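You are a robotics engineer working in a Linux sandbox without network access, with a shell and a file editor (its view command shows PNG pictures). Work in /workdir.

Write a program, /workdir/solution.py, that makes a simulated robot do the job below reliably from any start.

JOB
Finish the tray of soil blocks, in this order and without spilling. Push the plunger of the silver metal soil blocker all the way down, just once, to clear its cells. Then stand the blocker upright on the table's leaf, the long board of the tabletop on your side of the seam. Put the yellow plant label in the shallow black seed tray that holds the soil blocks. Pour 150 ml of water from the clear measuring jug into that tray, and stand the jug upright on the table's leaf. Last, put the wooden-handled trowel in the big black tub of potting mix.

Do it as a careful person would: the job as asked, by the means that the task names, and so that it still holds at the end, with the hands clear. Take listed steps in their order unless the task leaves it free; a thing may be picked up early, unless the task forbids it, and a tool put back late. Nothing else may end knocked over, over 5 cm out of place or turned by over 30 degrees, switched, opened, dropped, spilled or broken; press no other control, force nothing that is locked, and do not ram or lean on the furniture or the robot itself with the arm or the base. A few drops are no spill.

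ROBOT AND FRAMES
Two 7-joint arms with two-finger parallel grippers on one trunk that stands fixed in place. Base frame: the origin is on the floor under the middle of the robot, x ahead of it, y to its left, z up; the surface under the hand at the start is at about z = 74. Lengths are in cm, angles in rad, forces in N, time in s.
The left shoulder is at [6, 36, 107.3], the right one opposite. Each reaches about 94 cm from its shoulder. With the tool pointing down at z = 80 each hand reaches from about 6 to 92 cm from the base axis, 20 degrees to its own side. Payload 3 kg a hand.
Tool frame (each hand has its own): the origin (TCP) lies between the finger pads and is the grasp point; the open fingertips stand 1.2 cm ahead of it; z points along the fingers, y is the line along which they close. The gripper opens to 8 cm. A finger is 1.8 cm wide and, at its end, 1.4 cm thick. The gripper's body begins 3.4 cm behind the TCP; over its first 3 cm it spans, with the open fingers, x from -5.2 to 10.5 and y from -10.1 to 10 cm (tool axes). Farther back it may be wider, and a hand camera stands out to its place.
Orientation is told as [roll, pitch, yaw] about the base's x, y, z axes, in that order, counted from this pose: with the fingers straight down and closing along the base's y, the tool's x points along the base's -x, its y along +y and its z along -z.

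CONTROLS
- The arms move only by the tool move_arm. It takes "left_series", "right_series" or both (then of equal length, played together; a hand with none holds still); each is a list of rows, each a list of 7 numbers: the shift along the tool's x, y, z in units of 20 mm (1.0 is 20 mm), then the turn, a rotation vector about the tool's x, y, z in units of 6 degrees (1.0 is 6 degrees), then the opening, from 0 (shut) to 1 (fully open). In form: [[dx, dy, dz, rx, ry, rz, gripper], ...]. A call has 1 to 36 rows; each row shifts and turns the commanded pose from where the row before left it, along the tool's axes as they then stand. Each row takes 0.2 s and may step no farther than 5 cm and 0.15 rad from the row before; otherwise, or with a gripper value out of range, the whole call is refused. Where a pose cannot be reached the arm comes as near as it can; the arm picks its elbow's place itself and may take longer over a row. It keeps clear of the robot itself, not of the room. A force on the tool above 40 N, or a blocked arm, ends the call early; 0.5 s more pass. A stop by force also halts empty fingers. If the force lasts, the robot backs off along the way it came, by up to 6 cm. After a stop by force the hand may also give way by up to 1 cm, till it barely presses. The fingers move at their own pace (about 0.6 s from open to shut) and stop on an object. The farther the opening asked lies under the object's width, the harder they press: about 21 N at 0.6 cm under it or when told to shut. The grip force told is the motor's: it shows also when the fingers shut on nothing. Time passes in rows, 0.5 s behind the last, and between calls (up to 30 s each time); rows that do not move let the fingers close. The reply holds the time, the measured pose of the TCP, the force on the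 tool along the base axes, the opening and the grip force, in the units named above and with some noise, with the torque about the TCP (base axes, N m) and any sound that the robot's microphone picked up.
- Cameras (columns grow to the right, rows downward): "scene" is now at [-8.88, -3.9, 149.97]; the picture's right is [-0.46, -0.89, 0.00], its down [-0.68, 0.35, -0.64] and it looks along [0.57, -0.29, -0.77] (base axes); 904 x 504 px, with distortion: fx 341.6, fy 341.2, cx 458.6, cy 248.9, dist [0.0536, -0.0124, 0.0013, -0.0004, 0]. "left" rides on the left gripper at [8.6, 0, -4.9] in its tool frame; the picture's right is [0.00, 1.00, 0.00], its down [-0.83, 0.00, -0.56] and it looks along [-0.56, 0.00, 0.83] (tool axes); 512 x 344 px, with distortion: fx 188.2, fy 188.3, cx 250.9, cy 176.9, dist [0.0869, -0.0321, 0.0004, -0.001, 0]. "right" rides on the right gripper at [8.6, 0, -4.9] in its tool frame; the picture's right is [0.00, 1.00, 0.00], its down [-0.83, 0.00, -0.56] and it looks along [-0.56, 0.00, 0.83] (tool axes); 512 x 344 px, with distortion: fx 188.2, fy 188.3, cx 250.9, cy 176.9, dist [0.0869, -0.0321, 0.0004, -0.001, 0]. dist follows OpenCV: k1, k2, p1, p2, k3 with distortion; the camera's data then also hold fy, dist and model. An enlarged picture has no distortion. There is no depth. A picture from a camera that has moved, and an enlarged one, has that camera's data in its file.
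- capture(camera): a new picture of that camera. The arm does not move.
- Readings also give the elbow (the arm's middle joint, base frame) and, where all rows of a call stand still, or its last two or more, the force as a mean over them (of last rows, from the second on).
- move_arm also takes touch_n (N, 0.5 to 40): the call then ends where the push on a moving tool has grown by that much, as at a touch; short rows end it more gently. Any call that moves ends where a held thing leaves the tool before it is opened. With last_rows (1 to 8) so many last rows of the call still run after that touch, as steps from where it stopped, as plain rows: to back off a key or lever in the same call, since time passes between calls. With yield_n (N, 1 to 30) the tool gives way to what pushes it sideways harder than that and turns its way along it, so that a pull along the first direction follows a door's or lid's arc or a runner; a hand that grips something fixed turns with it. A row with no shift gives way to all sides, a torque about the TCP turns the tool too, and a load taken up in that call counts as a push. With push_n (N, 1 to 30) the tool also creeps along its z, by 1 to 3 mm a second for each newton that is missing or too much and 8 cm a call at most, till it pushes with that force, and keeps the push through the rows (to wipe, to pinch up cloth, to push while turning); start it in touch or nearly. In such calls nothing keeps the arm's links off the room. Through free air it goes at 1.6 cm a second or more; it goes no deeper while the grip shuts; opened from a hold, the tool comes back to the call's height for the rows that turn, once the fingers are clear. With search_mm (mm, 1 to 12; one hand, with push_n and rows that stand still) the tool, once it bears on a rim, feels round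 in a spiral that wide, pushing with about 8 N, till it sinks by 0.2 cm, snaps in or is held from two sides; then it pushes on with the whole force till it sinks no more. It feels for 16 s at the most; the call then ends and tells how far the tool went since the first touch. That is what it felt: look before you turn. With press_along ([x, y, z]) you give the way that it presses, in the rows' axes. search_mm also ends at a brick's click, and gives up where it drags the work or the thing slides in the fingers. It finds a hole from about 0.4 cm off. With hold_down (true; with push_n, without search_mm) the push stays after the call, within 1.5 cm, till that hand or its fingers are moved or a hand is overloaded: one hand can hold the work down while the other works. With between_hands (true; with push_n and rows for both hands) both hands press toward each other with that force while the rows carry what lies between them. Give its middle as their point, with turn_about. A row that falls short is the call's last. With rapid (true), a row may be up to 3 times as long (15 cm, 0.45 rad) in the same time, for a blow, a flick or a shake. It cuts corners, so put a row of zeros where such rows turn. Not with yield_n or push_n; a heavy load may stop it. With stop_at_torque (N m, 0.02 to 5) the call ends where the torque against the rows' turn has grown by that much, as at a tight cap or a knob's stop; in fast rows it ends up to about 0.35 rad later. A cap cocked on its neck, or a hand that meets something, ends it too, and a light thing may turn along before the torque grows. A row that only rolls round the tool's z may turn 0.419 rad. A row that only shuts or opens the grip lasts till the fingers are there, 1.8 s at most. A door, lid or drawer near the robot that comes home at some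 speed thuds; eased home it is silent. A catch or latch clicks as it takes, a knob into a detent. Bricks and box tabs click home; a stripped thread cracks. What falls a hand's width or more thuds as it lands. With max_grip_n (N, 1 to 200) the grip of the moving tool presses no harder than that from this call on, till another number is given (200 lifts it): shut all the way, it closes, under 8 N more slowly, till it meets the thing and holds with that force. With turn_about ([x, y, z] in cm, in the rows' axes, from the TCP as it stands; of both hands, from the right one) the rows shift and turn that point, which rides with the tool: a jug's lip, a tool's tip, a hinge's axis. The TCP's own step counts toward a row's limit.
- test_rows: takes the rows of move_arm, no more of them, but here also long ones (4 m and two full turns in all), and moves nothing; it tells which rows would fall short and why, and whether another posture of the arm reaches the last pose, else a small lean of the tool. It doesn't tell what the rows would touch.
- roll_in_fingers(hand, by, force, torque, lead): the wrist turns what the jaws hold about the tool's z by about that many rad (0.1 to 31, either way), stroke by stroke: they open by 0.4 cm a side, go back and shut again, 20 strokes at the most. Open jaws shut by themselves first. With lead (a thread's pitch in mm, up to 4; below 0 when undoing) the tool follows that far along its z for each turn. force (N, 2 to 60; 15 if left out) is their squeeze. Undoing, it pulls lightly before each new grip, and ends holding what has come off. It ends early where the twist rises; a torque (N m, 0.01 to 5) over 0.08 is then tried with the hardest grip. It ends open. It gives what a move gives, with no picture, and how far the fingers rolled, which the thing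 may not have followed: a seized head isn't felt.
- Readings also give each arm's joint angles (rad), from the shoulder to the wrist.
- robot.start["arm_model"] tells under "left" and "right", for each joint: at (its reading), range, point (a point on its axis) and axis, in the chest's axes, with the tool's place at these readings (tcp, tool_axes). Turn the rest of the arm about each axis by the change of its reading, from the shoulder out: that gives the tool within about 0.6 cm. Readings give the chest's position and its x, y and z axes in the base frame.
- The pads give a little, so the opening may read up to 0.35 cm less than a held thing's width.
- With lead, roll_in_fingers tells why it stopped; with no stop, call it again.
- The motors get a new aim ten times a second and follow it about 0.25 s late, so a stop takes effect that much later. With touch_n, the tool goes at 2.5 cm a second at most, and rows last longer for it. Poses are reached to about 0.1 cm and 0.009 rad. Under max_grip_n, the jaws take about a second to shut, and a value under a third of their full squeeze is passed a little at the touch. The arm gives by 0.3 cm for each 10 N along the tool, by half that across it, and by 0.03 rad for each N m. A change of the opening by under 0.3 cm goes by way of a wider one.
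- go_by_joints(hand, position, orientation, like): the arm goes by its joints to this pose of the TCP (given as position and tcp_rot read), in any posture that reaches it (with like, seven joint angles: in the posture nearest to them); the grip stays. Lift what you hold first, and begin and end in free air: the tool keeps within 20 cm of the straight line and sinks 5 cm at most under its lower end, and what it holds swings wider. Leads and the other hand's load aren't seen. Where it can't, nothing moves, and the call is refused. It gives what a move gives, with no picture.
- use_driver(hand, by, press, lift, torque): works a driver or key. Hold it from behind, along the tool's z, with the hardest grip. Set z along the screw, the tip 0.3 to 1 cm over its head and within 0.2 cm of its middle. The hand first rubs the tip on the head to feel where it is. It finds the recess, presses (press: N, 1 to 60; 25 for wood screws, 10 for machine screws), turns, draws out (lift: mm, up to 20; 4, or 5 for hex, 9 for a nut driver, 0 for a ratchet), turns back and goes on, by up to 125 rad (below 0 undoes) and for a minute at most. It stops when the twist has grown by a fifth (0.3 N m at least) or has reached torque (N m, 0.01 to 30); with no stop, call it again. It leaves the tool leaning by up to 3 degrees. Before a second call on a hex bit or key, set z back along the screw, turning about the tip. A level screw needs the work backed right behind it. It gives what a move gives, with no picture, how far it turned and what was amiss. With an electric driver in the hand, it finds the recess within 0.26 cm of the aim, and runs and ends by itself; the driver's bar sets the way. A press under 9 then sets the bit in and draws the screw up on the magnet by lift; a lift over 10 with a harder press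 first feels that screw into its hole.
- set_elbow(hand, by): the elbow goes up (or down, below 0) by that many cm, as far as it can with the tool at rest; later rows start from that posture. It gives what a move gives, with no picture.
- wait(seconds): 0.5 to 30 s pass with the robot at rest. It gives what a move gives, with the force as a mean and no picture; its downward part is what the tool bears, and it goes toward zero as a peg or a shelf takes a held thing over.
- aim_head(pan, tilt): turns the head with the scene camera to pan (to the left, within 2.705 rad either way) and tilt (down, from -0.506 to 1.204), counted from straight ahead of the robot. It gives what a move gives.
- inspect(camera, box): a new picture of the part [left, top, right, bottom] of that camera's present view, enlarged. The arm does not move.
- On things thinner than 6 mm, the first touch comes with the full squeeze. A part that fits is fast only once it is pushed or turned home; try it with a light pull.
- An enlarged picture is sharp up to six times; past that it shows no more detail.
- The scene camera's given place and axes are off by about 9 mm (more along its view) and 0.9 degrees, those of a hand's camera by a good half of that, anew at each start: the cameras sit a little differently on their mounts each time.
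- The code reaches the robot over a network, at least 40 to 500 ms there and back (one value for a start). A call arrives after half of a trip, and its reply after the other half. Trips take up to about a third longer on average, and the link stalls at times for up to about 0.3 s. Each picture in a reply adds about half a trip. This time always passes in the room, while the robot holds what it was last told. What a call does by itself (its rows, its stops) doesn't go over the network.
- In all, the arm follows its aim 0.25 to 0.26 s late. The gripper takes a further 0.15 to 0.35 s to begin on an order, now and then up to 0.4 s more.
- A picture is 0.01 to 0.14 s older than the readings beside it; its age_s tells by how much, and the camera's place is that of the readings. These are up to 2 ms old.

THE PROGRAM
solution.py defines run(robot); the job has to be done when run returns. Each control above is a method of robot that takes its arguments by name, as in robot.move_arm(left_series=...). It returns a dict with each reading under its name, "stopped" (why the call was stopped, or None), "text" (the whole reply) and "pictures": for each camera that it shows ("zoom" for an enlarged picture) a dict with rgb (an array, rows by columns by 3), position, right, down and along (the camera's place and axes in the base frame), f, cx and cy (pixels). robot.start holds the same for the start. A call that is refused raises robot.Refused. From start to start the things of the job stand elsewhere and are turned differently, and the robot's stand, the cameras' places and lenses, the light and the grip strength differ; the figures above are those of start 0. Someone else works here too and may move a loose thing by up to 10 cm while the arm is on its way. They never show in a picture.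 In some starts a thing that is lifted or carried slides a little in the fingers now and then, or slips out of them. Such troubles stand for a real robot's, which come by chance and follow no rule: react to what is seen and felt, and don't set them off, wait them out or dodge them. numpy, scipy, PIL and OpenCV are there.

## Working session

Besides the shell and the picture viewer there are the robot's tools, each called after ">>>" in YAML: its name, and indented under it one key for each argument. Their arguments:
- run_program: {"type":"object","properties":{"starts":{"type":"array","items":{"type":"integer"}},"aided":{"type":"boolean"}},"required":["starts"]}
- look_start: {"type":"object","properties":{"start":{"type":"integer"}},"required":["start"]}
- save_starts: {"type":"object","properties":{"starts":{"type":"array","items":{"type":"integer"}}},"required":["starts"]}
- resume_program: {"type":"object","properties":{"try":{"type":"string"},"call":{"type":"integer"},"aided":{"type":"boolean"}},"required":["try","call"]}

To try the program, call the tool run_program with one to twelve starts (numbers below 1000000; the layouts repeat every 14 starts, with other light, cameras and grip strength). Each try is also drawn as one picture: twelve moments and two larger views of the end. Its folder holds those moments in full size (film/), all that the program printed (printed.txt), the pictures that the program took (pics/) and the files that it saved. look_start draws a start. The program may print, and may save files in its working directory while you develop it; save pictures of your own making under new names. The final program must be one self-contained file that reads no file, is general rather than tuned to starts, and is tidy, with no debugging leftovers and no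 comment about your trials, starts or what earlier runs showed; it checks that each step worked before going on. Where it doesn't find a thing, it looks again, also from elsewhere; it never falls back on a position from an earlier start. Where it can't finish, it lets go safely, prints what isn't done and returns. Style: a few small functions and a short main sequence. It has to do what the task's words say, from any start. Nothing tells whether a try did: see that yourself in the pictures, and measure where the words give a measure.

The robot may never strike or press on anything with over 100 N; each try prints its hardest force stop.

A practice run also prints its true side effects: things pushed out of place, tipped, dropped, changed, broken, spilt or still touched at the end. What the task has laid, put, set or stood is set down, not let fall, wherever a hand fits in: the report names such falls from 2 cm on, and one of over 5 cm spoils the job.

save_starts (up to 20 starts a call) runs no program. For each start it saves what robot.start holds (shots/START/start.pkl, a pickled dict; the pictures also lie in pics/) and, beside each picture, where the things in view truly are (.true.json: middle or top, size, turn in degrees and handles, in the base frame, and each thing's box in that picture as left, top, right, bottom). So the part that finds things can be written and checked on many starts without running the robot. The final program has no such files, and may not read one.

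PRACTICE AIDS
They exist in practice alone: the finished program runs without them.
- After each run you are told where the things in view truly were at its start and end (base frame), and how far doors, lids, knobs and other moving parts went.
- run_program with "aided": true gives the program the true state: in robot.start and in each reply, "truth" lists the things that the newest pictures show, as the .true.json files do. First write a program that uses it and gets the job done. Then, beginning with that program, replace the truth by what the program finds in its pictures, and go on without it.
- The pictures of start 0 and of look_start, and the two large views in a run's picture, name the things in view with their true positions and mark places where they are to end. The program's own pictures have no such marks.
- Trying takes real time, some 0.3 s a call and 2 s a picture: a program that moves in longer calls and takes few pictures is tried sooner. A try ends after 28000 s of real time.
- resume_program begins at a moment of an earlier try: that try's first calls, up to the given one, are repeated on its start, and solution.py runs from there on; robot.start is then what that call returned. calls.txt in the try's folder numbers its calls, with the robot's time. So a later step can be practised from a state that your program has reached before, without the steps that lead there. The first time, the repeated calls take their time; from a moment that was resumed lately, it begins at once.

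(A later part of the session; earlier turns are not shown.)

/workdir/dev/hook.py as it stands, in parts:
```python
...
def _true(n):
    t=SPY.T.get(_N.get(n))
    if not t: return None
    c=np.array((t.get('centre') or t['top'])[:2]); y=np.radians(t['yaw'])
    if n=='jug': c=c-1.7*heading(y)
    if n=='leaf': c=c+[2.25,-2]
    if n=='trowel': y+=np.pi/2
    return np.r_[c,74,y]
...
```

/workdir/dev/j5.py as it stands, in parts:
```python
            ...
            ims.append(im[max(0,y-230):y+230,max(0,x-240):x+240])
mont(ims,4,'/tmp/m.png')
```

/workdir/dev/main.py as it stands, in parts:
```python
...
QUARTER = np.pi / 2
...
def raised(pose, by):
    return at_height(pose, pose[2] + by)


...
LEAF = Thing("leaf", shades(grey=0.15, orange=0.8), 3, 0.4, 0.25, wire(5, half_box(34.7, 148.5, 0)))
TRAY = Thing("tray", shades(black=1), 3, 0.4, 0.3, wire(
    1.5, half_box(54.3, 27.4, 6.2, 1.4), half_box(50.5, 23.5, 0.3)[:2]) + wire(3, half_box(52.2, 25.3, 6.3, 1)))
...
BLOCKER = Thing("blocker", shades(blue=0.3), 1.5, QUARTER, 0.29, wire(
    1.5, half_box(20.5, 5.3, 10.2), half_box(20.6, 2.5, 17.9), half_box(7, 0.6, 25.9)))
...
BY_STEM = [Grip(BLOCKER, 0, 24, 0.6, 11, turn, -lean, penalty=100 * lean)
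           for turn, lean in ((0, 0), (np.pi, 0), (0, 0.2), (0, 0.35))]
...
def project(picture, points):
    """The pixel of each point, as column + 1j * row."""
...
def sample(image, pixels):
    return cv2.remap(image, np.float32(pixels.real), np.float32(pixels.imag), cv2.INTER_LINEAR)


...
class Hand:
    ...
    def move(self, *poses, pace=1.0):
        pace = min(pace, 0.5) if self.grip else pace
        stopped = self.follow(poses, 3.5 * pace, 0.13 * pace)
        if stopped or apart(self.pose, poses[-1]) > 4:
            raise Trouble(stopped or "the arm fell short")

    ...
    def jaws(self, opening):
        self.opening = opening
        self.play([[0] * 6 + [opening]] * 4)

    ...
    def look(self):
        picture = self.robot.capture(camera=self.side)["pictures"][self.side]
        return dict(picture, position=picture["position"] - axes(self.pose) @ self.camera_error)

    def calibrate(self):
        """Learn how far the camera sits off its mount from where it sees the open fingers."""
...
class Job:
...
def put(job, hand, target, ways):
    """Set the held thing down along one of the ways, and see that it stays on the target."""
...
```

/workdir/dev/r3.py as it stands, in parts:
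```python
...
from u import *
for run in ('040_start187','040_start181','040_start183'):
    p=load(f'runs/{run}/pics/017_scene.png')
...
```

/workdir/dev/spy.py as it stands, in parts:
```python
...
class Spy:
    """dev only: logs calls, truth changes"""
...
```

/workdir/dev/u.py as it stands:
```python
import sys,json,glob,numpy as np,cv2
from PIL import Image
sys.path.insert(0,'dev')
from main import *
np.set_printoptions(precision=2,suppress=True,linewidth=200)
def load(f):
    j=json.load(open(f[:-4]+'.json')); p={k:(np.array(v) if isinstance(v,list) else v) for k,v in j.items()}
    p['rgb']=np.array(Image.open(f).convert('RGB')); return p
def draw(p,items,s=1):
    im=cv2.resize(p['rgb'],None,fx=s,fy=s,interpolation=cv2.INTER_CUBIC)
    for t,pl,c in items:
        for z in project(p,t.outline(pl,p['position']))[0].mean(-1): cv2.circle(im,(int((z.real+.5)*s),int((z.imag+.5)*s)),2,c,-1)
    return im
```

```bash
cd /workdir && for r in 043_start181 044_start187; do awk '/STEP (clear|stand)/,0' runs/$r/spy.txt | sed 's/ q \[[^]]*\]//' | cut -c1-165 | grep -v "every row"; echo; done
```

```text
STEP stand_blocker
  #9 move l 238.7 [82.81, 38.31, 110.01] [0.004, -0.002, 0.0] [-0.3, 0.2, -0.4] gap 7.97 0.0 left hand out of reach, approached as far as the arm can: row 31 (row 31
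  #10 move l 239.8 [82.89, 37.15, 109.99] [0.004, -0.004, 0.0] [0.2, -0.1, -1.6] gap 7.97 0.1 left hand out of reach, approached as far as the arm can: row 1 (row 1:
TROUBLE Trouble('the arm fell short')
  #11 move l 241.2 [82.91, 36.68, 109.95] [0.004, -0.004, 0.0] [1.3, 0.4, -0.8] gap 7.97 0.1 left hand out of reach, approached as far as the arm can: row 2 (row 2: 
TROUBLE Trouble('the arm fell short')
  #12 move l 242.6 [82.96, 36.25, 109.97] [0.002, -0.007, 0.0] [-0.1, 0.6, 0.3] gap 7.97 0.0 left hand out of reach, approached as far as the arm can: row 2 (row 2: 
TROUBLE Trouble('the arm fell short')
  #13 move l 243.8 [82.96, 35.81, 109.94] [0.002, -0.007, 0.0] [0.7, 0.5, 0.1] gap 7.97 0.1 left hand out of reach, approached as far as the arm can: row 2 (row 2: t
TROUBLE Trouble('the arm fell short')
  #14 move l 245.1 [83.03, 35.52, 109.9] [0.002, -0.007, 0.0] [0.0, 0.8, 0.3] gap 7.97 0.0 left hand out of reach, approached as far as the arm can: row 2 (row 2: th
TROUBLE Trouble('the arm fell short')
  #15 move l 246.4 [82.97, 35.29, 109.99] [0.002, -0.007, 0.0] [-0.9, -0.5, -0.2] gap 7.97 0.1 left hand out of reach, approached as far as the arm can: row 2 (row 2
TROUBLE Trouble('the arm fell short')
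  #16 move l 247.7 [83.02, 35.02, 109.99] [0.002, -0.009, 0.0] [0.0, 0.2, 0.1] gap 7.97 0.0 left hand out of reach, approached as far as the arm can: row 2 (row 2: t
TROUBLE Trouble('the arm fell short')
  #17 move l 249.0 [82.99, 34.79, 110.09] [0.002, -0.01, 0.0] [-0.5, -0.6, 0.9] gap 7.97 0.2 left hand out of reach, approached as far as the arm can: row 2 (row 2: 
TROUBLE Trouble('the arm fell short')
  #18 move l 250.3 [83.0, 34.55, 110.05] [0.002, -0.009, 0.002] [0.3, 0.2, -0.3] gap 7.97 0.1 left hand out of reach, approached as far as the arm can: row 2 (row 2:
TROUBLE Trouble('the arm fell short')
  #19 move l 251.5 [83.03, 34.23, 109.99] [0.002, -0.01, 0.0] [-0.3, 0.3, 0.2] gap 7.97 0.1 left hand out of reach, approached as far as the arm can: row 2 (row 2: t
TROUBLE Trouble('the arm fell short')

STEP clear_blocker
  #9 move l 30.7 [47.93, 52.08, 120.06] [0.0, 0.0, 0.0] [-0.2, -0.4, 0.4] gap 7.99 0.1 
  #10 go_b l 31.5 [48.03, 52.02, 120.03] [0.0, 0.0, 0.0] [0.4, -0.4, -0.3] gap 7.99 0.0 
FIT where/find_afresh blocker [78.1   7.37 74.    0.01] q 0.42 err [3.8  0.57 0.68] 0.6s
CHOSE blocker clr 5.0 4 left turn 0.00 lean -0.20 [ 78.1    7.37 108.5    0.    -0.2    0.01] [78.1   7.37 98.    0.   -0.2   0.01] r [77, 77] tw [1.2, 1.2] 0.0s
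  #14 move l 39.6 [78.0, 7.43, 108.36] [-0.003, -0.197, 0.016] [-0.5, 0.2, 0.0] gap 4.78 0.1 
FIT see/approach blocker [74.26  6.76 74.    0.01] q 0.50 err [-0.04 -0.04  0.29] 0.4s
CHOSE blocker clr 5.0 4 left turn 0.00 lean -0.20 [ 74.26   6.76 108.5    0.    -0.2    0.01] [74.26  6.76 98.    0.   -0.2   0.01] r [74, 74] tw [1.2, 1.2] 0.0s
  #17 move l 42.0 [74.29, 6.7, 108.63] [-0.002, -0.204, 0.002] [1.1, 0.4, 0.4] gap 4.78 0.0 
FIT see/approach blocker [74.12  6.81 74.    0.01] q 0.45 err [-0.18  0.01  0.29] 0.4s
CHOSE blocker clr 5.0 4 left turn 0.00 lean -0.20 [ 74.12   6.81 108.5    0.    -0.2    0.01] [74.12  6.81 98.    0.   -0.2   0.01] r [74, 74] tw [1.2, 1.2] 0.0s
  #20 move l 43.4 [74.12, 6.81, 108.41] [0.007, -0.202, -0.002] [0.5, 0.0, 0.7] gap 4.78 0.0 
  #21 move l 45.6 [74.12, 6.79, 108.49] [0.007, -0.197, -0.002] [0.06, 0.09, 0.06] gap 0.0 15.7 
  #22 move l 52.5 [74.14, 6.84, 101.52] [0.005, -0.197, -0.002] [-0.5, -0.5, 3.4] gap 0.0 15.9 stopped in row 32 (left hand): the force on the tool changed by as muc
FIT check_unmoved/clear_blocker blocker [74.49  6.81 74.    0.01] q 0.43 err [0.19 0.01 0.29] 0.1s
  #24 move l 55.5 [74.13, 6.82, 97.23] [0.002, -0.204, 0.0] [0.2, 0.1, 13.9] gap 0.0 16.0 
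  #25 move l 57.7 [74.13, 6.83, 96.84] [0.0, -0.206, 0.0] [-1.15, 1.21, 19.59] gap 0.0 16.0 
  #26 move l 61.7 [74.19, 12.31, 96.25] [-0.253, -0.201, 0.059] [-2.08, 2.42, 22.1] gap 0.0 15.4 
      TRUE soil blocker [74.3, 9.0, 83.6] 179.0 14
  #27 move l 65.7 [74.16, 6.79, 96.83] [-0.003, -0.208, 0.007] [-1.97, 0.84, 23.15] gap 0.0 15.6 
      TRUE soil blocker [74.3, 6.8, 83.2] 179.0 0
  #28 move l 68.9 [74.13, 6.79, 103.15] [0.003, -0.198, 0.007] [0.3, -0.6, 0.0] gap 0.0 15.8 
STEP stand_blocker
  #29 move l 70.7 [64.09, 6.82, 109.97] [0.002, 0.0, -0.002] [0.0, 0.4, -0.4] gap 0.0 16.4 
FIT has_fallen/stand_blocker blocker [74.02  6.81 74.   -0.01] q 0.43 err [-0.28  0.01  0.51] 0.4s
FIT has_fallen/stand_blocker blocker [69.05 25.87 74.   -1.55] q 0.19 err [ -5.25  19.07 -87.83] 1.0s
  #31 move l 76.6 [48.11, 51.98, 119.89] [0.002, -0.002, -0.002] [-0.1, 0.0, 0.2] gap 0.0 15.8 
  #32 go_b l 77.5 [48.03, 52.01, 119.99] [0.002, 0.0, -0.002] [0.4, 1.0, -0.8] gap 0.0 15.9 
FIT where/find_afresh blocker [78.01  7.28 74.   -0.02] q 0.44 err [3.71 0.48 0.12] 0.6s
CHOSE blocker clr 5.0 32 left turn 0.00 lean -0.20 [ 78.01   7.28 108.5    0.    -0.2   -0.02] [39.53 69.7  98.    0.   -0.2   0.01] r [77, 77, 77, 77, 47, 47, 47] t
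  #36 move l 85.8 [78.07, 7.35, 108.58] [0.0, -0.196, -0.018] [0.4, -1.1, -0.2] gap 4.86 0.1 
FIT see/approach blocker [74.3   6.67 74.   -0.02] q 0.48 err [ 0.   -0.13  0.12] 0.4s
CHOSE blocker clr 5.0 32 left turn 0.00 lean -0.20 [ 74.3    6.67 108.5    0.    -0.2   -0.02] [39.53 69.7  98.    0.   -0.2   0.01] r [74, 74, 74, 74, 47, 47, 47] t
  #39 move l 87.5 [74.29, 6.72, 108.46] [0.002, -0.206, -0.016] [-0.4, 0.0, -0.7] gap 4.86 0.0 
FIT see/approach blocker [74.21  6.72 74.   -0.02] q 0.44 err [-0.09 -0.08  0.12] 0.4s
CHOSE blocker clr 5.0 32 left turn 0.00 lean -0.20 [ 74.21   6.72 108.5    0.    -0.2   -0.02] [39.53 69.7  98.    0.   -0.2   0.01] r [74, 74, 74, 74, 47, 47, 47] t
  #42 move l 89.8 [74.24, 6.61, 108.58] [-0.002, -0.195, -0.007] [-0.3, -1.0, -1.1] gap 4.86 0.0 
  #43 move l 97.6 [74.11, 6.5, 100.08] [-0.002, -0.195, -0.007] [-0.6, 0.0, 0.1] gap 4.86 0.1 
  #44 move l 105.4 [74.1, 6.57, 97.94] [-0.002, -0.195, -0.007] [0.4, -1.0, -0.7] gap 4.86 0.0 
FIT check_unmoved/lower_onto blocker [74.59  6.72 74.   -0.02] q 0.44 err [ 0.29 -0.08  0.12] 0.1s
  #46 move l 107.6 [74.1, 6.6, 97.94] [0.0, -0.195, -0.008] [-0.24, 0.68, -0.04] gap 0.61 21.1 
  #47 move l 109.6 [74.22, 6.71, 101.47] [-0.007, -0.201, -0.016] [-0.5, -0.3, -6.9] gap 0.61 21.0 
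      TRUE soil blocker [74.7, 6.6, 86.7] 179.0 1
  #48 move l 111.4 [74.25, 6.72, 108.9] [0.004, -0.197, -0.017] [0.3, -0.5, -7.0] gap 0.61 21.0 
      TRUE soil blocker [74.8, 6.7, 94.1] 179.0 1
CHOSE blocker clr 5.0 8 left turn 0.00 lean -0.20 [ 39.53  69.7  109.     0.    -0.2    0.01] [39.53 69.7  98.    0.   -0.2   0.01] r [47, 47, 47] tw [0.0, 0.0] 0.0s
  #50 move l 118.3 [62.96, 51.88, 109.04] [0.003, -0.197, -0.003] [-0.8, 0.1, -0.5] gap 0.0 15.7 heard: thud | stopped in row 32 (left hand): the held thing left the
      TRUE soil blocker [68.5, 47.0, 82.7] -180.0 0
TROUBLE Trouble('the blocker slipped out')
  #51 wait l 119.9 [62.98, 51.78, 109.01] [0.002, -0.199, -0.003] [0.2, -0.07, 0.36] gap 0.0 15.7 
  #52 move l 121.9 [62.98, 51.76, 108.91] [0.002, -0.199, -0.003] [-0.04, 0.2, 0.03] gap 4.76 0.1 
  #53 move l 123.7 [62.93, 51.78, 112.52] [0.002, -0.199, -0.003] [-0.4, -0.6, -0.5] gap 4.76 0.0 
  #54 move l 125.1 [63.01, 51.77, 118.88] [0.002, -0.199, -0.003] [0.2, 0.0, 0.0] gap 4.76 0.1 
  #55 move l 126.9 [52.91, 51.86, 110.01] [0.0, -0.002, -0.004] [0.3, -0.2, 0.8] gap 4.76 0.0 
FIT has_fallen/stand_blocker blocker [67.88 47.1  74.    0.  ] q 0.42 err [-0.62  0.1   0.22] 0.4s
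FIT has_fallen/stand_blocker blocker [62.59 36.32 74.   -3.13] q 0.22 err [ -5.91 -10.68   0.38] 1.0s
  #57 move l 130.3 [48.07, 52.07, 120.04] [0.0, -0.002, 0.005] [-0.2, 0.2, 0.5] gap 4.76 0.1 
  #58 go_b l 131.2 [47.98, 51.99, 120.04] [0.0, -0.002, 0.005] [0.3, 0.1, 0.8] gap 4.76 0.0 
FIT where/find_afresh blocker [71.44 48.46 74.   -0.  ] q 0.36 err [ 2.94  1.46 -0.17] 0.6s
CHOSE blocker clr 5.0 32 left turn 0.00 lean -0.20 [ 71.44  48.46 108.5    0.    -0.2   -0.  ] [39.53 69.7  98.    0.   -0.2   0.01] r [66, 66, 66, 66, 47, 47, 47] t
  #62 move l 135.8 [71.47, 48.33, 108.43] [0.0, -0.197, -0.007] [-0.7, 0.4, 1.1] gap 4.76 0.0 
FIT see/approach blocker [68.12 46.86 74.    0.01] q 0.45 err [-0.38 -0.14  0.61] 0.4s
CHOSE blocker clr 5.0 32 left turn 0.00 lean -0.20 [ 68.12  46.86 108.5    0.    -0.2    0.01] [39.53 69.7  98.    0.   -0.2   0.01] r [63, 63, 63, 63, 47, 47, 47] t
  #65 move l 137.5 [68.03, 46.83, 108.52] [0.0, -0.201, 0.009] [0.2, 0.4, -1.4] gap 4.76 0.2 
FIT see/approach blocker [68.02 46.96 74.    0.01] q 0.42 err [-0.48 -0.04  0.61] 0.4s
CHOSE blocker clr 5.0 32 left turn 0.00 lean -0.20 [ 68.02  46.96 108.5    0.    -0.2    0.01] [39.53 69.7  98.    0.   -0.2   0.01] r [62, 62, 62, 62, 47, 47, 47] t
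  #68 move l 139.0 [68.03, 46.96, 108.53] [-0.002, -0.199, 0.009] [0.4, 0.0, 0.8] gap 4.76 0.1 
  #69 move l 146.8 [67.99, 47.01, 100.01] [-0.002, -0.199, 0.009] [0.1, -0.4, -0.2] gap 4.76 0.0 
  #70 move l 154.6 [67.94, 47.0, 98.16] [0.0, -0.201, 0.009] [0.2, -0.4, 0.5] gap 4.76 0.0 
FIT check_unmoved/lower_onto blocker [68.12 47.01 74.    0.01] q 0.31 err [-0.38  0.01  0.61] 0.1s
  #72 move l 156.8 [67.93, 47.0, 98.16] [0.0, -0.199, 0.009] [0.02, -0.13, -0.08] gap 0.02 15.7 
  #73 move l 158.6 [67.93, 47.0, 98.16] [0.0, -0.199, 0.009] [-0.05, -0.15, 0.04] gap 4.81 0.0 
TROUBLE Trouble('the fingers missed the blocker')
  #74 move l 160.8 [58.03, 47.01, 109.94] [0.002, -0.004, 0.0] [0.1, -0.6, -0.1] gap 4.81 0.1 
FIT has_fallen/stand_blocker blocker [67.98 47.01 74.    0.  ] q 0.41 err [-0.52  0.01  0.22] 0.4s
FIT has_fallen/stand_blocker blocker [76.77 53.96 74.   -1.57] q 0.21 err [  8.27   6.96 -89.71] 1.0s
  #76 move l 165.2 [48.04, 52.0, 120.1] [-0.002, 0.002, 0.0] [0.5, -0.5, -0.3] gap 4.81 0.1 
  #77 go_b l 166.8 [48.05, 51.99, 120.0] [-0.002, 0.002, 0.0] [0.6, -0.3, -1.1] gap 4.81 0.0 
FIT where/find_afresh blocker [71.44 48.46 74.   -0.  ] q 0.36 err [ 2.94  1.46 -0.17] 0.6s
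CHOSE blocker clr 5.0 32 left turn 0.00 lean -0.20 [ 71.44  48.46 108.5    0.    -0.2   -0.  ] [39.53 69.7  98.    0.   -0.2   0.01] r [66, 66, 66, 66, 47, 47, 47] t
  #81 move l 171.3 [71.39, 48.46, 108.59] [0.006, -0.204, -0.002] [-0.1, -0.2, -0.4] gap 4.81 0.1 
FIT see/approach blocker [68.12 46.86 74.    0.  ] q 0.46 err [-0.38 -0.14  0.22] 0.4s
CHOSE blocker clr 5.0 32 left turn 0.00 lean -0.20 [ 68.12  46.86 108.5    0.    -0.2    0.  ] [39.53 69.7  98.    0.   -0.2   0.01] r [63, 63, 63, 63, 47, 47, 47] t
  #84 move l 173.0 [68.1, 46.9, 108.49] [-0.006, -0.201, 0.002] [-0.5, 0.6, 0.4] gap 4.81 0.0 
FIT see/approach blocker [67.6  46.91 74.    0.01] q 0.41 err [-0.9  -0.09  0.61] 0.4s
CHOSE blocker clr 5.0 32 left turn 0.00 lean -0.20 [ 67.6   46.91 108.5    0.    -0.2    0.01] [39.53 69.7  98.    0.   -0.2   0.01] r [62, 62, 62, 62, 47, 47, 47] t
  #87 move l 174.4 [67.67, 46.89, 108.53] [0.004, -0.197, 0.009] [-0.3, -0.7, -0.3] gap 4.81 0.0 
  #88 move l 182.4 [67.55, 46.94, 100.0] [0.002, -0.197, 0.009] [1.2, -1.0, -0.6] gap 4.81 0.0 
  #89 move l 190.2 [67.5, 46.89, 98.26] [0.004, -0.197, 0.009] [-0.4, -0.8, 0.0] gap 4.81 0.0 
FIT check_unmoved/lower_onto blocker [68.07 46.96 74.    0.01] q 0.35 err [-0.43 -0.04  0.61] 0.1s
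  #91 move l 192.5 [67.53, 46.93, 98.17] [0.004, -0.197, 0.009] [0.01, -0.14, -0.07] gap 0.0 17.2 
  #92 move l 194.5 [67.53, 46.92, 98.17] [0.004, -0.197, 0.009] [0.05, -0.18, 0.07] gap 4.83 0.0 
TROUBLE Trouble('the fingers missed the blocker')
  #93 move l 196.7 [57.63, 46.89, 110.1] [-0.002, -0.004, 0.004] [-0.3, 0.2, 0.4] gap 4.83 0.1 
FIT has_fallen/stand_blocker blocker [67.98 47.   74.    0.01] q 0.43 err [-0.52  0.    0.61] 0.5s
FIT has_fallen/stand_blocker blocker [76.79 53.97 74.   -1.57] q 0.21 err [  8.29   6.97 -89.71] 1.1s
  #95 move l 200.5 [47.92, 52.09, 120.03] [-0.002, 0.0, 0.003] [-0.3, 0.5, 0.9] gap 4.83 0.0 
  #96 go_b l 201.4 [47.93, 52.09, 120.03] [-0.002, 0.0, 0.003] [0.2, -0.1, 0.5] gap 4.83 0.1 
FIT where/find_afresh blocker [71.44 48.46 74.   -0.  ] q 0.36 err [ 2.94  1.46 -0.17] 0.6s
CHOSE blocker clr 5.0 32 left turn 0.00 lean -0.20 [ 71.44  48.46 108.5    0.    -0.2   -0.  ] [39.53 69.7  98.    0.   -0.2   0.01] r [66, 66, 66, 66, 47, 47, 47] t
  #100 move l 206.0 [71.48, 48.21, 108.54] [0.005, -0.199, -0.007] [-0.3, -1.1, 0.2] gap 4.83 0.1 
FIT see/approach blocker [68.02 46.96 74.    0.  ] q 0.43 err [-0.48 -0.04  0.22] 0.5s
CHOSE blocker clr 5.0 32 left turn 0.00 lean -0.20 [ 68.02  46.96 108.5    0.    -0.2    0.  ] [39.53 69.7  98.    0.   -0.2   0.01] r [62, 62, 62, 62, 47, 47, 47] t
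  #103 move l 207.8 [68.0, 47.05, 108.43] [-0.004, -0.199, 0.005] [0.4, 0.0, -0.2] gap 4.83 0.0 
FIT see/approach blocker [67.88 46.96 74.    0.01] q 0.42 err [-0.62 -0.04  0.61] 0.5s
CHOSE blocker clr 5.0 32 left turn 0.00 lean -0.20 [ 67.88  46.96 108.5    0.    -0.2    0.01] [39.53 69.7  98.    0.   -0.2   0.01] r [62, 62, 62, 62, 47, 47, 47] t
  #106 move l 209.3 [67.94, 46.89, 108.42] [-0.003, -0.199, 0.014] [0.1, -0.9, -0.2] gap 4.83 0.1 
  #107 move l 217.1 [67.84, 47.01, 100.03] [-0.005, -0.199, 0.014] [0.7, 0.0, -0.5] gap 4.83 0.1 
  #108 move l 224.9 [67.87, 46.99, 97.82] [-0.004, -0.199, 0.012] [-0.2, 0.3, 0.8] gap 4.83 0.1 
FIT check_unmoved/lower_onto blocker [68.68 47.01 74.    0.01] q 0.32 err [0.18 0.01 0.61] 0.1s
  #110 move l 227.5 [67.88, 46.92, 97.92] [0.002, -0.199, 0.012] [-0.83, 0.18, 1.33] gap 0.01 16.9 
  #111 move l 229.3 [67.89, 46.93, 97.84] [0.002, -0.199, 0.012] [-0.15, 0.08, 0.74] gap 4.79 0.1 
TROUBLE Trouble('the fingers missed the blocker')
  #112 move l 231.5 [57.84, 47.09, 109.97] [-0.002, -0.005, -0.005] [0.0, -0.8, -1.0] gap 4.79 0.1 
FIT has_fallen/stand_blocker blocker [68.12 47.01 74.    0.  ] q 0.44 err [-0.58  0.01  0.22] 0.4s
FIT has_fallen/stand_blocker blocker [76.82 53.9  74.   -1.57] q 0.21 err [  8.12   6.9  -89.71] 1.0s
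  #114 move l 235.0 [48.03, 51.91, 119.95] [-0.002, -0.003, 0.003] [-0.1, -0.4, 0.1] gap 4.79 0.0 
  #115 go_b l 235.9 [47.98, 52.0, 119.97] [-0.002, -0.002, 0.003] [0.2, -1.0, -0.4] gap 4.79 0.1 
FIT where/find_afresh blocker [71.54 48.36 74.   -0.01] q 0.36 err [ 2.84  1.36 -0.56] 0.6s
CHOSE blocker clr 5.0 32 left turn 0.00 lean -0.35 [ 71.54  48.36 108.5    0.    -0.35  -0.01] [39.53 69.7  98.    0.   -0.35  0.01] r [66, 66, 66, 66, 47, 47, 47] t
  #119 move l 240.4 [71.5, 48.24, 108.5] [0.004, -0.344, -0.012] [-0.8, 0.0, 0.1] gap 4.79 0.1 
FIT see/approach blocker [68.58 46.91 74.    0.  ] q 0.43 err [-0.12 -0.09  0.22] 0.4s
CHOSE blocker clr 5.0 32 left turn 0.00 lean -0.35 [ 68.58  46.91 108.5    0.    -0.35   0.  ] [39.53 69.7  98.    0.   -0.35  0.01] r [63, 63, 63, 63, 47, 47, 47] t
  #122 move l 241.9 [68.64, 46.97, 108.41] [-0.004, -0.358, -0.002] [-0.4, 1.1, 0.0] gap 4.79 0.2 
FIT see/approach blocker [67.98 46.91 74.    0.01] q 0.44 err [-0.72 -0.09  0.61] 0.4s
CHOSE blocker clr 5.0 32 left turn 0.00 lean -0.35 [ 67.98  46.91 108.5    0.    -0.35   0.01] [39.53 69.7  98.    0.   -0.35  0.01] r [62, 62, 62, 62, 47, 47, 47] t
  #125 move l 243.4 [67.91, 46.91, 108.62] [0.003, -0.347, 0.014] [-0.5, 0.2, -0.2] gap 4.79 0.1 
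  #126 move l 251.2 [68.01, 46.92, 99.76] [0.004, -0.345, 0.012] [1.0, -0.4, 0.3] gap 4.79 0.0 
  #127 move l 259.0 [68.03, 46.99, 97.9] [0.003, -0.346, 0.014] [0.2, -1.2, -1.0] gap 4.79 0.0 
FIT check_unmoved/lower_onto blocker [68.49 46.86 74.    0.01] q 0.36 err [-0.21 -0.14  0.61] 0.1s
  #129 move l 261.2 [67.93, 46.95, 97.91] [0.003, -0.347, 0.014] [-0.38, -0.24, 0.67] gap 0.0 16.2 
  #130 move l 263.0 [67.96, 46.96, 97.88] [0.003, -0.347, 0.012] [-0.42, 0.08, 0.57] gap 4.82 0.1 
TROUBLE Trouble('the fingers missed the blocker')
  #131 move l 265.1 [57.95, 46.89, 110.01] [-0.004, 0.002, 0.002] [-0.6, -0.2, -0.7] gap 4.82 0.0 
FIT has_fallen/stand_blocker blocker [68.21 47.05 74.    0.01] q 0.43 err [-0.59  0.05  0.61] 0.5s
FIT has_fallen/stand_blocker blocker [62.66 60.91 74.   -3.18] q 0.22 err [-6.14 13.91 -2.02] 1.1s
  #133 move l 268.8 [47.88, 51.96, 120.03] [0.005, -0.002, 0.002] [-0.1, -0.2, 0.0] gap 4.82 0.0 
  #134 go_b l 269.7 [48.01, 51.95, 120.01] [0.005, 0.0, 0.002] [-0.2, -0.1, 0.6] gap 4.82 0.1 
FIT where/find_afresh blocker [71.68 48.41 74.   -0.01] q 0.36 err [ 2.88  1.41 -0.56] 0.6s
CHOSE blocker clr 5.0 32 left turn 0.00 lean -0.35 [ 71.68  48.41 108.5    0.    -0.35  -0.01] [39.53 69.7  98.    0.   -0.35  0.01] r [66, 66, 66, 66, 47, 47, 47] t
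  #138 move l 274.5 [71.68, 48.34, 108.55] [-0.005, -0.349, -0.009] [0.0, 0.1, -0.5] gap 4.82 0.1 
FIT see/approach blocker [68.44 46.91 74.   -0.  ] q 0.44 err [-0.36 -0.09 -0.17] 0.4s
CHOSE blocker clr 5.0 32 left turn 0.00 lean -0.35 [ 68.44  46.91 108.5    0.    -0.35  -0.  ] [39.53 69.7  98.    0.   -0.35  0.01] r [63, 63, 63, 63, 47, 47, 47] t
  #141 move l 276.4 [68.4, 46.9, 108.41] [0.0, -0.351, -0.003] [0.7, 0.2, 0.1] gap 4.82 0.0 
FIT see/approach blocker [68.12 46.96 74.    0.02] q 0.43 err [-0.68 -0.04  1.  ] 0.5s
CHOSE blocker clr 5.0 32 left turn 0.00 lean -0.35 [ 68.12  46.96 108.5    0.    -0.35   0.02] [39.53 69.7  98.    0.   -0.35  0.01] r [63, 63, 63, 63, 47, 47, 47] t
  #144 move l 277.9 [68.12, 46.95, 108.52] [0.0, -0.351, 0.013] [1.0, 0.3, -0.1] gap 4.82 0.0 
  #145 move l 285.8 [68.2, 47.06, 100.17] [0.0, -0.351, 0.013] [-0.2, -0.2, 0.4] gap 4.82 0.0 
  #146 move l 293.6 [68.2, 46.96, 97.88] [0.0, -0.351, 0.013] [0.0, 0.0, -0.2] gap 4.82 0.1 
FIT check_unmoved/lower_onto blocker [68.87 46.86 74.    0.02] q 0.38 err [ 0.07 -0.14  1.  ] 0.1s
  #148 move l 295.7 [68.18, 46.96, 97.96] [0.0, -0.353, 0.013] [-0.7, 0.12, 1.54] gap 0.0 16.6 
  #149 move l 297.5 [68.17, 46.95, 97.82] [0.0, -0.355, 0.014] [0.15, 0.01, 0.46] gap 4.78 0.1 
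TROUBLE Trouble('the fingers missed the blocker')
  #150 move l 299.7 [58.21, 47.19, 110.21] [-0.003, 0.004, 0.006] [-0.6, -0.2, -0.1] gap 4.78 0.0 
FIT has_fallen/stand_blocker blocker [68.26 47.01 74.    0.  ] q 0.41 err [-0.54  0.01  0.22] 0.4s
FIT has_fallen/stand_blocker blocker [76.87 53.9  74.   -1.56] q 0.21 err [  8.07   6.9  -89.32] 1.0s
  #152 move l 303.3 [48.06, 51.86, 119.85] [0.005, 0.0, -0.005] [-0.6, 0.4, 0.1] gap 4.78 0.1 
  #153 go_b l 304.1 [48.0, 52.02, 119.94] [0.004, 0.002, -0.005] [0.2, -1.1, 0.4] gap 4.78 0.0 
FIT where/find_afresh blocker [71.63 48.41 74.   -0.01] q 0.37 err [ 2.83  1.41 -0.56] 0.6s
CHOSE blocker clr 5.0 32 left turn 0.00 lean -0.20 [ 71.63  48.41 108.5    0.    -0.2   -0.01] [39.53 69.7  98.    0.   -0.2   0.01] r [66, 66, 66, 66, 47, 47, 47] t
  #157 move l 308.7 [71.71, 48.49, 108.58] [-0.005, -0.204, -0.002] [-0.3, 0.5, -0.2] gap 4.78 0.1 
FIT see/approach blocker [68.4  46.91 74.    0.  ] q 0.46 err [-0.4  -0.09  0.22] 0.4s
CHOSE blocker clr 5.0 32 left turn 0.00 lean -0.20 [ 68.4   46.91 108.5    0.    -0.2    0.  ] [39.53 69.7  98.    0.   -0.2   0.01] r [63, 63, 63, 63, 47, 47, 47] t
  #160 move l 310.7 [68.35, 46.92, 108.48] [0.002, -0.202, 0.002] [0.4, -0.2, -0.1] gap 4.78 0.0 
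FIT see/approach blocker [68.02 46.91 74.    0.02] q 0.42 err [-0.78 -0.09  1.  ] 0.4s
CHOSE blocker clr 5.0 32 left turn 0.00 lean -0.20 [ 68.02  46.91 108.5    0.    -0.2    0.02] [39.53 69.7  98.    0.   -0.2   0.01] r [62, 62, 62, 62, 47, 47, 47] t
  #163 move l 312.3 [68.04, 46.88, 108.55] [0.0, -0.199, 0.018] [0.6, 0.2, 0.3] gap 4.78 0.1 
  #164 move l 320.1 [67.94, 46.9, 100.12] [0.0, -0.199, 0.018] [0.2, -0.3, 0.4] gap 4.78 0.1 
  #165 move l 327.9 [67.95, 46.87, 97.93] [0.0, -0.199, 0.018] [0.0, 0.4, -0.8] gap 4.78 0.1 
FIT check_unmoved/lower_onto blocker [67.23 46.91 74.    0.02] q 0.36 err [-1.57 -0.09  1.  ] 0.1s
  #167 move l 330.1 [67.95, 46.87, 97.94] [0.0, -0.199, 0.018] [-0.02, -0.23, 0.12] gap 0.0 16.4 
  #168 move l 331.9 [67.95, 46.86, 97.94] [0.0, -0.199, 0.018] [0.08, 0.07, 0.05] gap 4.81 0.0 
TROUBLE Trouble('the fingers missed the blocker')
  #169 move l 334.1 [58.07, 46.97, 110.0] [0.0, 0.001, 0.0] [-0.3, 0.5, 0.1] gap 4.81 0.1 
FIT has_fallen/stand_blocker blocker [68.21 47.   74.    0.01] q 0.44 err [-0.59  0.    0.61] 0.4s
FIT has_fallen/stand_blocker blocker [76.9  53.91 74.   -1.57] q 0.22 err [  8.1    6.91 -89.72] 1.0s
  #171 move l 337.6 [48.02, 52.0, 119.97] [0.0, 0.001, 0.002] [0.8, -0.1, -0.3] gap 4.81 0.1 
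  #172 go_b l 338.5 [48.03, 51.99, 119.98] [0.0, 0.001, 0.0] [0.3, 0.3, 0.0] gap 4.81 0.0 
FIT where/find_afresh blocker [71.77 48.41 74.   -0.  ] q 0.37 err [ 2.97  1.41 -0.17] 0.6s
CHOSE blocker clr 5.0 32 left turn 0.00 lean -0.35 [ 71.77  48.41 108.5    0.    -0.35  -0.  ] [39.53 69.7  98.    0.   -0.35  0.01] r [66, 66, 66, 66, 47, 47, 47] t
  #176 move l 343.2 [71.81, 48.47, 108.55] [0.0, -0.351, 0.0] [-0.3, 0.8, -0.6] gap 4.81 0.0 
FIT see/approach blocker [68.63 46.86 74.   -0.  ] q 0.44 err [-0.17 -0.14 -0.17] 0.4s
CHOSE blocker clr 5.0 32 left turn 0.00 lean -0.35 [ 68.63  46.86 108.5    0.    -0.35  -0.  ] [39.53 69.7  98.    0.   -0.35  0.01] r [63, 63, 63, 63, 47, 47, 47] t
  #179 move l 344.8 [68.6, 46.89, 108.44] [0.0, -0.351, -0.007] [0.4, 0.9, -0.4] gap 4.81 0.1 
FIT see/approach blocker [68.3  46.91 74.    0.02] q 0.43 err [-0.5  -0.09  1.  ] 0.5s
CHOSE blocker clr 5.0 32 left turn 0.00 lean -0.35 [ 68.3   46.91 108.5    0.    -0.35   0.02] [39.53 69.7  98.    0.   -0.35  0.01] r [63, 63, 63, 63, 47, 47, 47] t
  #182 move l 346.3 [68.29, 46.93, 108.54] [-0.001, -0.349, 0.017] [-0.1, -0.4, -0.1] gap 4.81 0.2 
  #183 move l 354.1 [68.29, 46.83, 100.16] [0.0, -0.349, 0.016] [-0.9, -0.5, 0.1] gap 4.81 0.0 
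  #184 move l 361.9 [68.27, 46.88, 97.82] [-0.001, -0.349, 0.016] [0.5, 0.1, -0.9] gap 4.81 0.1 
FIT check_unmoved/lower_onto blocker [68.91 46.86 74.    0.02] q 0.39 err [ 0.11 -0.14  1.  ] 0.1s
  #186 move l 364.3 [68.32, 46.89, 98.01] [0.0, -0.353, 0.016] [-0.44, 0.5, 1.52] gap 0.0 16.4 
  #187 move l 366.1 [68.31, 46.86, 97.89] [-0.002, -0.349, 0.017] [-0.43, -0.02, 0.66] gap 4.76 0.0 
TROUBLE Trouble('the fingers missed the blocker')
  #188 move l 368.3 [58.25, 46.84, 110.04] [0.002, -0.004, 0.004] [0.3, 0.4, 0.4] gap 4.76 0.0 
FIT has_fallen/stand_blocker blocker [68.3  47.   74.    0.02] q 0.44 err [-0.5  0.   1. ] 0.4s
FIT has_fallen/stand_blocker blocker [76.87 53.97 74.   -1.57] q 0.21 err [  8.07   6.97 -89.72] 1.0s
  #190 move l 371.9 [48.07, 52.04, 119.94] [0.0, 0.005, 0.001] [0.4, 0.9, 0.1] gap 4.76 0.0 
  #191 go_b l 372.8 [48.0, 52.0, 120.03] [0.002, 0.005, 0.001] [0.2, -0.4, 0.3] gap 4.76 0.1 
FIT where/find_afresh blocker [71.63 48.36 74.   -0.  ] q 0.36 err [ 2.83  1.36 -0.17] 0.6s
CHOSE blocker clr 5.0 32 left turn 0.00 lean -0.35 [ 71.63  48.36 108.5    0.    -0.35  -0.  ] [39.53 69.7  98.    0.   -0.35  0.01] r [66, 66, 66, 66, 47, 47, 47] t
  #195 move l 377.3 [71.6, 48.36, 108.64] [-0.005, -0.354, 0.0] [0.1, 0.0, 0.7] gap 4.76 0.0 
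FIT see/approach blocker [68.73 46.91 74.    0.  ] q 0.44 err [-0.07 -0.09  0.22] 0.5s
CHOSE blocker clr 5.0 32 left turn 0.00 lean -0.35 [ 68.73  46.91 108.5    0.    -0.35   0.  ] [39.53 69.7  98.    0.   -0.35  0.01] r [63, 63, 63, 63, 47, 47, 47] t
  #198 move l 379.0 [68.74, 46.86, 108.55] [0.005, -0.355, -0.001] [-0.4, -0.2, 0.8] gap 4.76 0.1 
FIT see/approach blocker [68.16 46.91 74.    0.02] q 0.44 err [-0.64 -0.09  1.  ] 0.4s
CHOSE blocker clr 5.0 32 left turn 0.00 lean -0.35 [ 68.16  46.91 108.5    0.    -0.35   0.02] [39.53 69.7  98.    0.   -0.35  0.01] r [63, 63, 63, 63, 47, 47, 47] t
  #201 move l 380.5 [68.23, 46.93, 108.39] [0.002, -0.344, 0.015] [-0.2, 0.2, 0.4] gap 4.76 0.1 
  #202 move l 388.3 [68.2, 46.99, 100.01] [0.002, -0.344, 0.015] [-0.6, -0.4, 0.5] gap 4.76 0.1 
  #203 move l 396.1 [68.13, 46.91, 98.05] [0.002, -0.344, 0.015] [0.2, -1.0, 0.3] gap 4.76 0.1 
FIT check_unmoved/lower_onto blocker [68.58 46.82 74.    0.02] q 0.40 err [-0.22 -0.18  1.  ] 0.1s
  #205 move l 398.4 [68.13, 46.91, 98.06] [0.002, -0.344, 0.015] [0.02, 0.13, 0.03] gap 0.0 15.1 
  #206 move l 400.2 [68.13, 46.91, 98.06] [0.002, -0.344, 0.015] [-0.14, 0.07, 0.08] gap 4.85 0.0 
TROUBLE Trouble('the fingers missed the blocker')
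  #207 move l 403.1 [58.1, 47.02, 109.96] [-0.002, -0.001, 0.005] [0.4, 0.5, 0.6] gap 4.85 0.2 
FIT has_fallen/stand_blocker blocker [68.3  46.96 74.    0.01] q 0.43 err [-0.5  -0.04  0.61] 0.4s
FIT has_fallen/stand_blocker blocker [76.91 53.91 74.   -1.57] q 0.22 err [  8.11   6.91 -89.72] 1.0s
  #209 move l 406.7 [48.12, 51.96, 119.99] [-0.003, -0.005, -0.004] [-0.1, 0.1, 0.5] gap 4.85 0.0 
  #210 go_b l 407.5 [48.02, 51.92, 119.96] [-0.003, -0.005, -0.004] [0.0, -0.3, -0.2] gap 4.85 0.0 
FIT where/find_afresh blocker [71.63 48.36 74.   -0.  ] q 0.37 err [ 2.83  1.36 -0.17] 0.6s
CHOSE blocker clr 5.0 32 left turn 0.00 lean -0.20 [ 71.63  48.36 108.5    0.    -0.2   -0.  ] [39.53 69.7  98.    0.   -0.2   0.01] r [66, 66, 66, 66, 47, 47, 47] t
  #214 move l 412.9 [71.57, 48.52, 108.36] [0.0, -0.194, -0.002] [-0.2, -0.3, 1.0] gap 4.85 0.1 
FIT see/approach blocker [68.35 46.86 74.   -0.  ] q 0.47 err [-0.45 -0.14 -0.17] 0.4s
CHOSE blocker clr 5.0 32 left turn 0.00 lean -0.20 [ 68.35  46.86 108.5    0.    -0.2   -0.  ] [39.53 69.7  98.    0.   -0.2   0.01] r [63, 63, 63, 63, 47, 47, 47] t
  #217 move l 414.7 [68.4, 46.87, 108.6] [0.002, -0.202, -0.002] [-0.3, -0.2, -0.5] gap 4.85 0.0 
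FIT see/approach blocker [67.93 46.86 74.    0.02] q 0.41 err [-0.87 -0.14  1.  ] 0.4s
CHOSE blocker clr 5.0 32 left turn 0.00 lean -0.20 [ 67.93  46.86 108.5    0.    -0.2    0.02] [39.53 69.7  98.    0.   -0.2   0.01] r [62, 62, 62, 62, 47, 47, 47] t
  #220 move l 416.2 [67.89, 46.85, 108.44] [0.002, -0.201, 0.018] [-0.9, -0.9, 0.3] gap 4.85 0.0 
  #221 move l 424.1 [67.7, 46.88, 99.99] [0.002, -0.201, 0.02] [0.3, -0.2, -1.0] gap 4.85 0.2 
  #222 move l 431.8 [67.75, 46.89, 98.17] [0.002, -0.201, 0.02] [0.6, -0.1, 0.1] gap 4.85 0.1 
FIT check_unmoved/lower_onto blocker [68.63 46.96 74.    0.02] q 0.36 err [-0.17 -0.04  1.  ] 0.1s
  #224 move l 434.2 [67.76, 46.87, 98.09] [0.002, -0.201, 0.02] [0.14, -0.09, 0.15] gap 0.0 17.1 
  #225 move l 436.0 [67.76, 46.87, 98.09] [0.002, -0.201, 0.02] [0.1, -0.01, -0.06] gap 4.8 0.1 
TROUBLE Trouble('the fingers missed the blocker')
```

```bash
cd /workdir && cat > dev/r4.py <<'E'
import sys
sys.path.insert(0,'dev')
from u import *
T=[]
for run in ('044_start187','040_start183'):
  for f in sorted(glob.glob(f'runs/{run}/pics/*left.png')):
    p=load(f)
    if 99<p['position'][2]<103.3 and p['position'][0]>55:
        im=cv2.resize(p['rgb'][130:344,160:340],None,fx=2,fy=2,interpolation=cv2.INTER_CUBIC)
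        cv2.putText(im,f[-12:-9]+str(p['position']),(2,16),0,.5,(0,255,0),1); T.append(im)
T=T[:4]+T[6:9]+T[-1:]
Image.fromarray(np.vstack([np.hstack(T[:4]),np.hstack(T[4:8])])).save('/tmp/m.png')
E
python3 dev/r4.py; cat runs/039_start169/printed.txt runs/039_start170/printed.txt; grep -l "missed the blocker" runs/*/printed.txt;  grep -l "blocker slipped" runs/*/printed.txt
```

```text
stand_blocker: the blocker slipped out
lay_label: the label is no longer under the fingers
All done.
stand_blocker: the blocker slipped out
All done.
runs/044_start187/printed.txt
runs/031_start142/printed.txt
runs/031_start145/printed.txt
runs/032_start163/printed.txt
runs/039_start169/printed.txt
runs/039_start170/printed.txt
runs/044_start187/printed.txt
```

View /tmp/m.png

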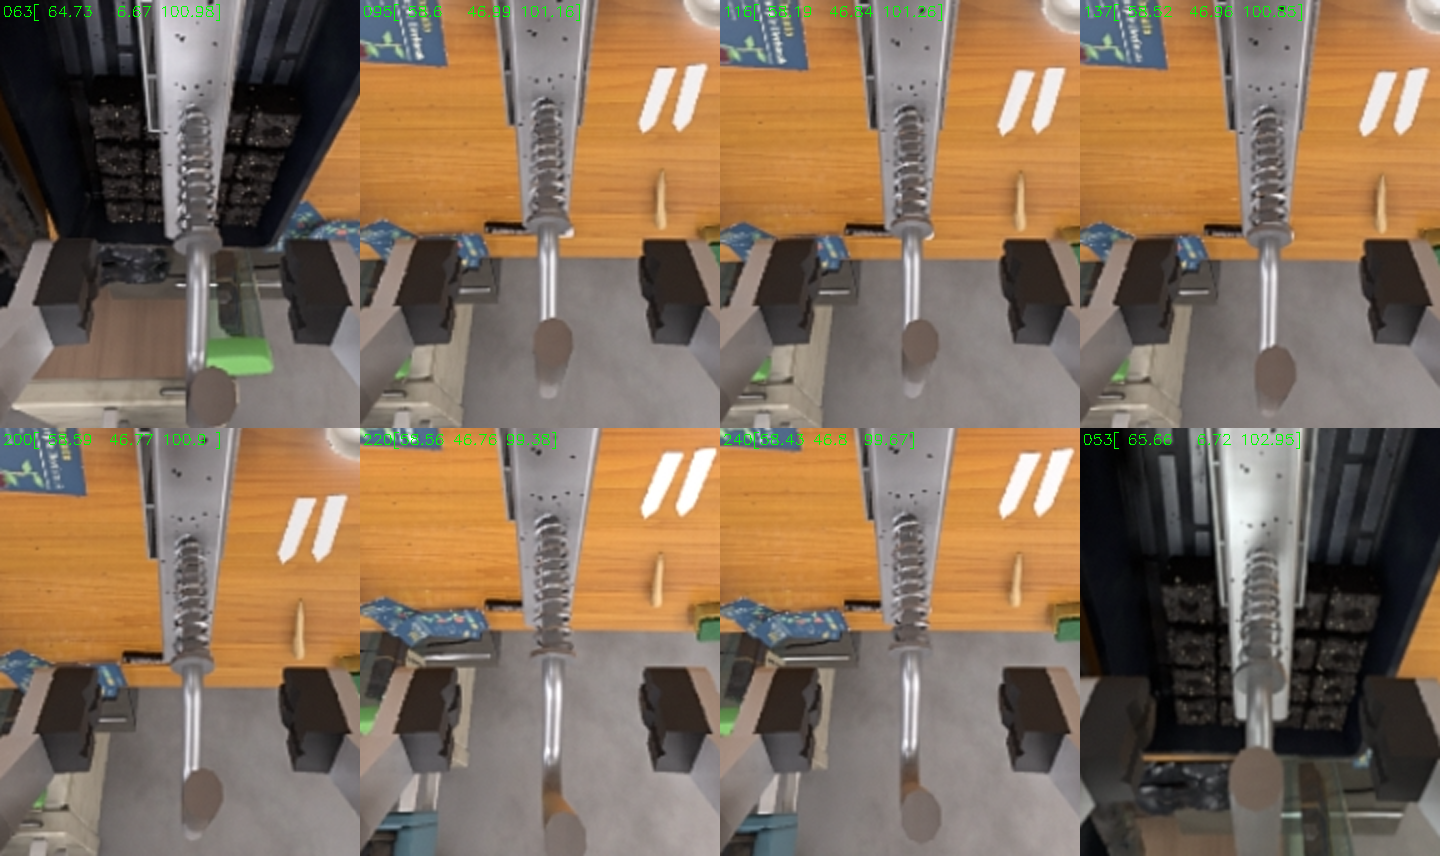

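```bash
cd /workdir && cat > dev/e19.py <<'E'

def run(robot):
    global SPY
    SPY=Spy(robot); job=Job(SPY); h=job.hands[0]; h.opening=0; h.grip=BY_STEM[0]; h.source=np.array([74.3,6.8,98,0,0,0.])
    job.places.update({LEAF:np.array([42.2,23,74,0.]),TRAY:np.array([86.3,6,74,-.07])}); job.missing-={LEAF,TRAY,BLOCKER}
    put(job,h,LEAF,ways_to_leaf_end); h.jaws(1); h.move(raised(h.pose,8)); h.calibrate(); print(h.camera_error)
    t=_true('blocker'); print(SPY.T['soil blocker'],SPY.T['soil blocker plunger'])
    h.move(np.r_[t[0],t[1]-8,112,0,0,QUARTER],np.r_[t[0],t[1]-6,99,0,-0.4,QUARTER])
    h.load(1); p=h.look(); z=project(p,t[:3]+[0,0,22])
    q=SPY.inspect(camera='left',box=[int(z.real-80),int(z.imag-80),int(z.real+80),int(min(344,z.imag+80))])['pictures']['zoom']
    q['position']=p['position']; _pk.dump((p,q,SPY.T),open('side.pkl','wb'))
E
./mke e19
```

```text
(no output)
```

>>> resume_program:
  try: "040_start181"
  call: 47
  aided: true

```text
start 181: the program ran to its end; ended at 176 s after 25 calls; force stops 0; side effects: none; picture: runs/045_start181/film.png
truly, at the start (base frame, cm): soil blocker plunger middle [74.4, 6.8, 85.1], slid to -0.0 (shut 0.0, open 5.3); soil blocker middle [74.3, 6.8, 83.2], turned -180.0 degrees; table leaf top [40.0, 25.0, 74.0], turned 180.0 degrees; plant label middle [32.2, 24.1, 74.1], turned -178.0 degrees; seed tray middle [86.3, 6.0, 77.2], turned 176.0 degrees; measuring jug middle [37.5, -7.7, 81.2], turned 29.0 degrees; garden trowel middle [38.1, -29.7, 74.6], turned -90.0 degrees; mixing tub middle [84.9, -29.5, 81.8], turned 178.0 degrees
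truly, at the end (base frame, cm): soil blocker plunger middle [40.1, 69.0, 84.7], slid to -0.0 (shut 0.0, open 5.3); soil blocker middle [40.1, 69.0, 82.7], turned -180.0 degrees; table leaf top [40.0, 25.0, 74.0], turned 180.0 degrees; plant label middle [32.2, 24.1, 74.1], turned -178.0 degrees; seed tray middle [86.3, 6.0, 77.2], turned 176.0 degrees; measuring jug middle [37.5, -7.7, 81.2], turned 29.0 degrees; garden trowel middle [38.1, -29.7, 74.6], turned -90.0 degrees; mixing tub middle [84.9, -29.5, 81.8], turned 178.0 degrees; mouldy soil block middle [57.0, 86.0, 76.1], turned -160.0 degrees; vermiculite cup middle [70.0, 77.0, 78.3], turned 180.0 degrees; seed dish middle [72.0, 61.0, 75.3], turned 180.0 degrees
truly, parts that move: soil blocker plunger slides from 0 (shut) to 53 (open) mm: -0 at the start, -0 to -0 on the way, -0 at the end
[ 0.97 -0.59 -0.23]
{'name': 'soil blocker', 'centre': [40.1, 69.0, 82.7], 'size': [21.1, 5.4, 17.4], 'yaw': -180.0, 'tilt': 0, 'foot_top_z': [74.0, 91.4]} {'name': 'soil blocker plunger', 'centre': [40.1, 69.0, 84.7], 'handles': [[40.1, 69.0, 99.7]], 'moves': 'slides', 'axis': [0.0, 0.0, -1.0], 'now': -0.0, 'shut_open': [0.0, 5.3]}
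```

```bash
cd /workdir && cat > dev/r5.py <<'E'
import sys,pickle
sys.path.insert(0,'dev')
from u import *
p,q,T=pickle.load(open('runs/045_start181/side.pkl','rb')); c=T['soil blocker']['centre']; q['dist']=[0,0]
S=70; X,Z=np.meshgrid(np.arange(-6,6,1/S),np.arange(28,16,-1/S))
P=np.dstack([c[0]+X,0*X+c[1],74+Z]); im=sample(q['rgb'],project(q,P)).copy()
for z in range(17,28): y=(28-z)*S; cv2.line(im,(0,y),(12*S,y),(0,255,0),1); cv2.putText(im,str(z),(2,y-2),0,.6,(0,0,255),2)
for x in range(-5,6): u=(x+6)*S; cv2.line(im,(u,0),(u,12*S),(0,255,0),1); cv2.putText(im,str(x),(u+2,16),0,.6,(0,0,255),2)
Image.fromarray(im).save('/tmp/m.png')
E
python3 dev/r5.py
```

```text
(no output)
```

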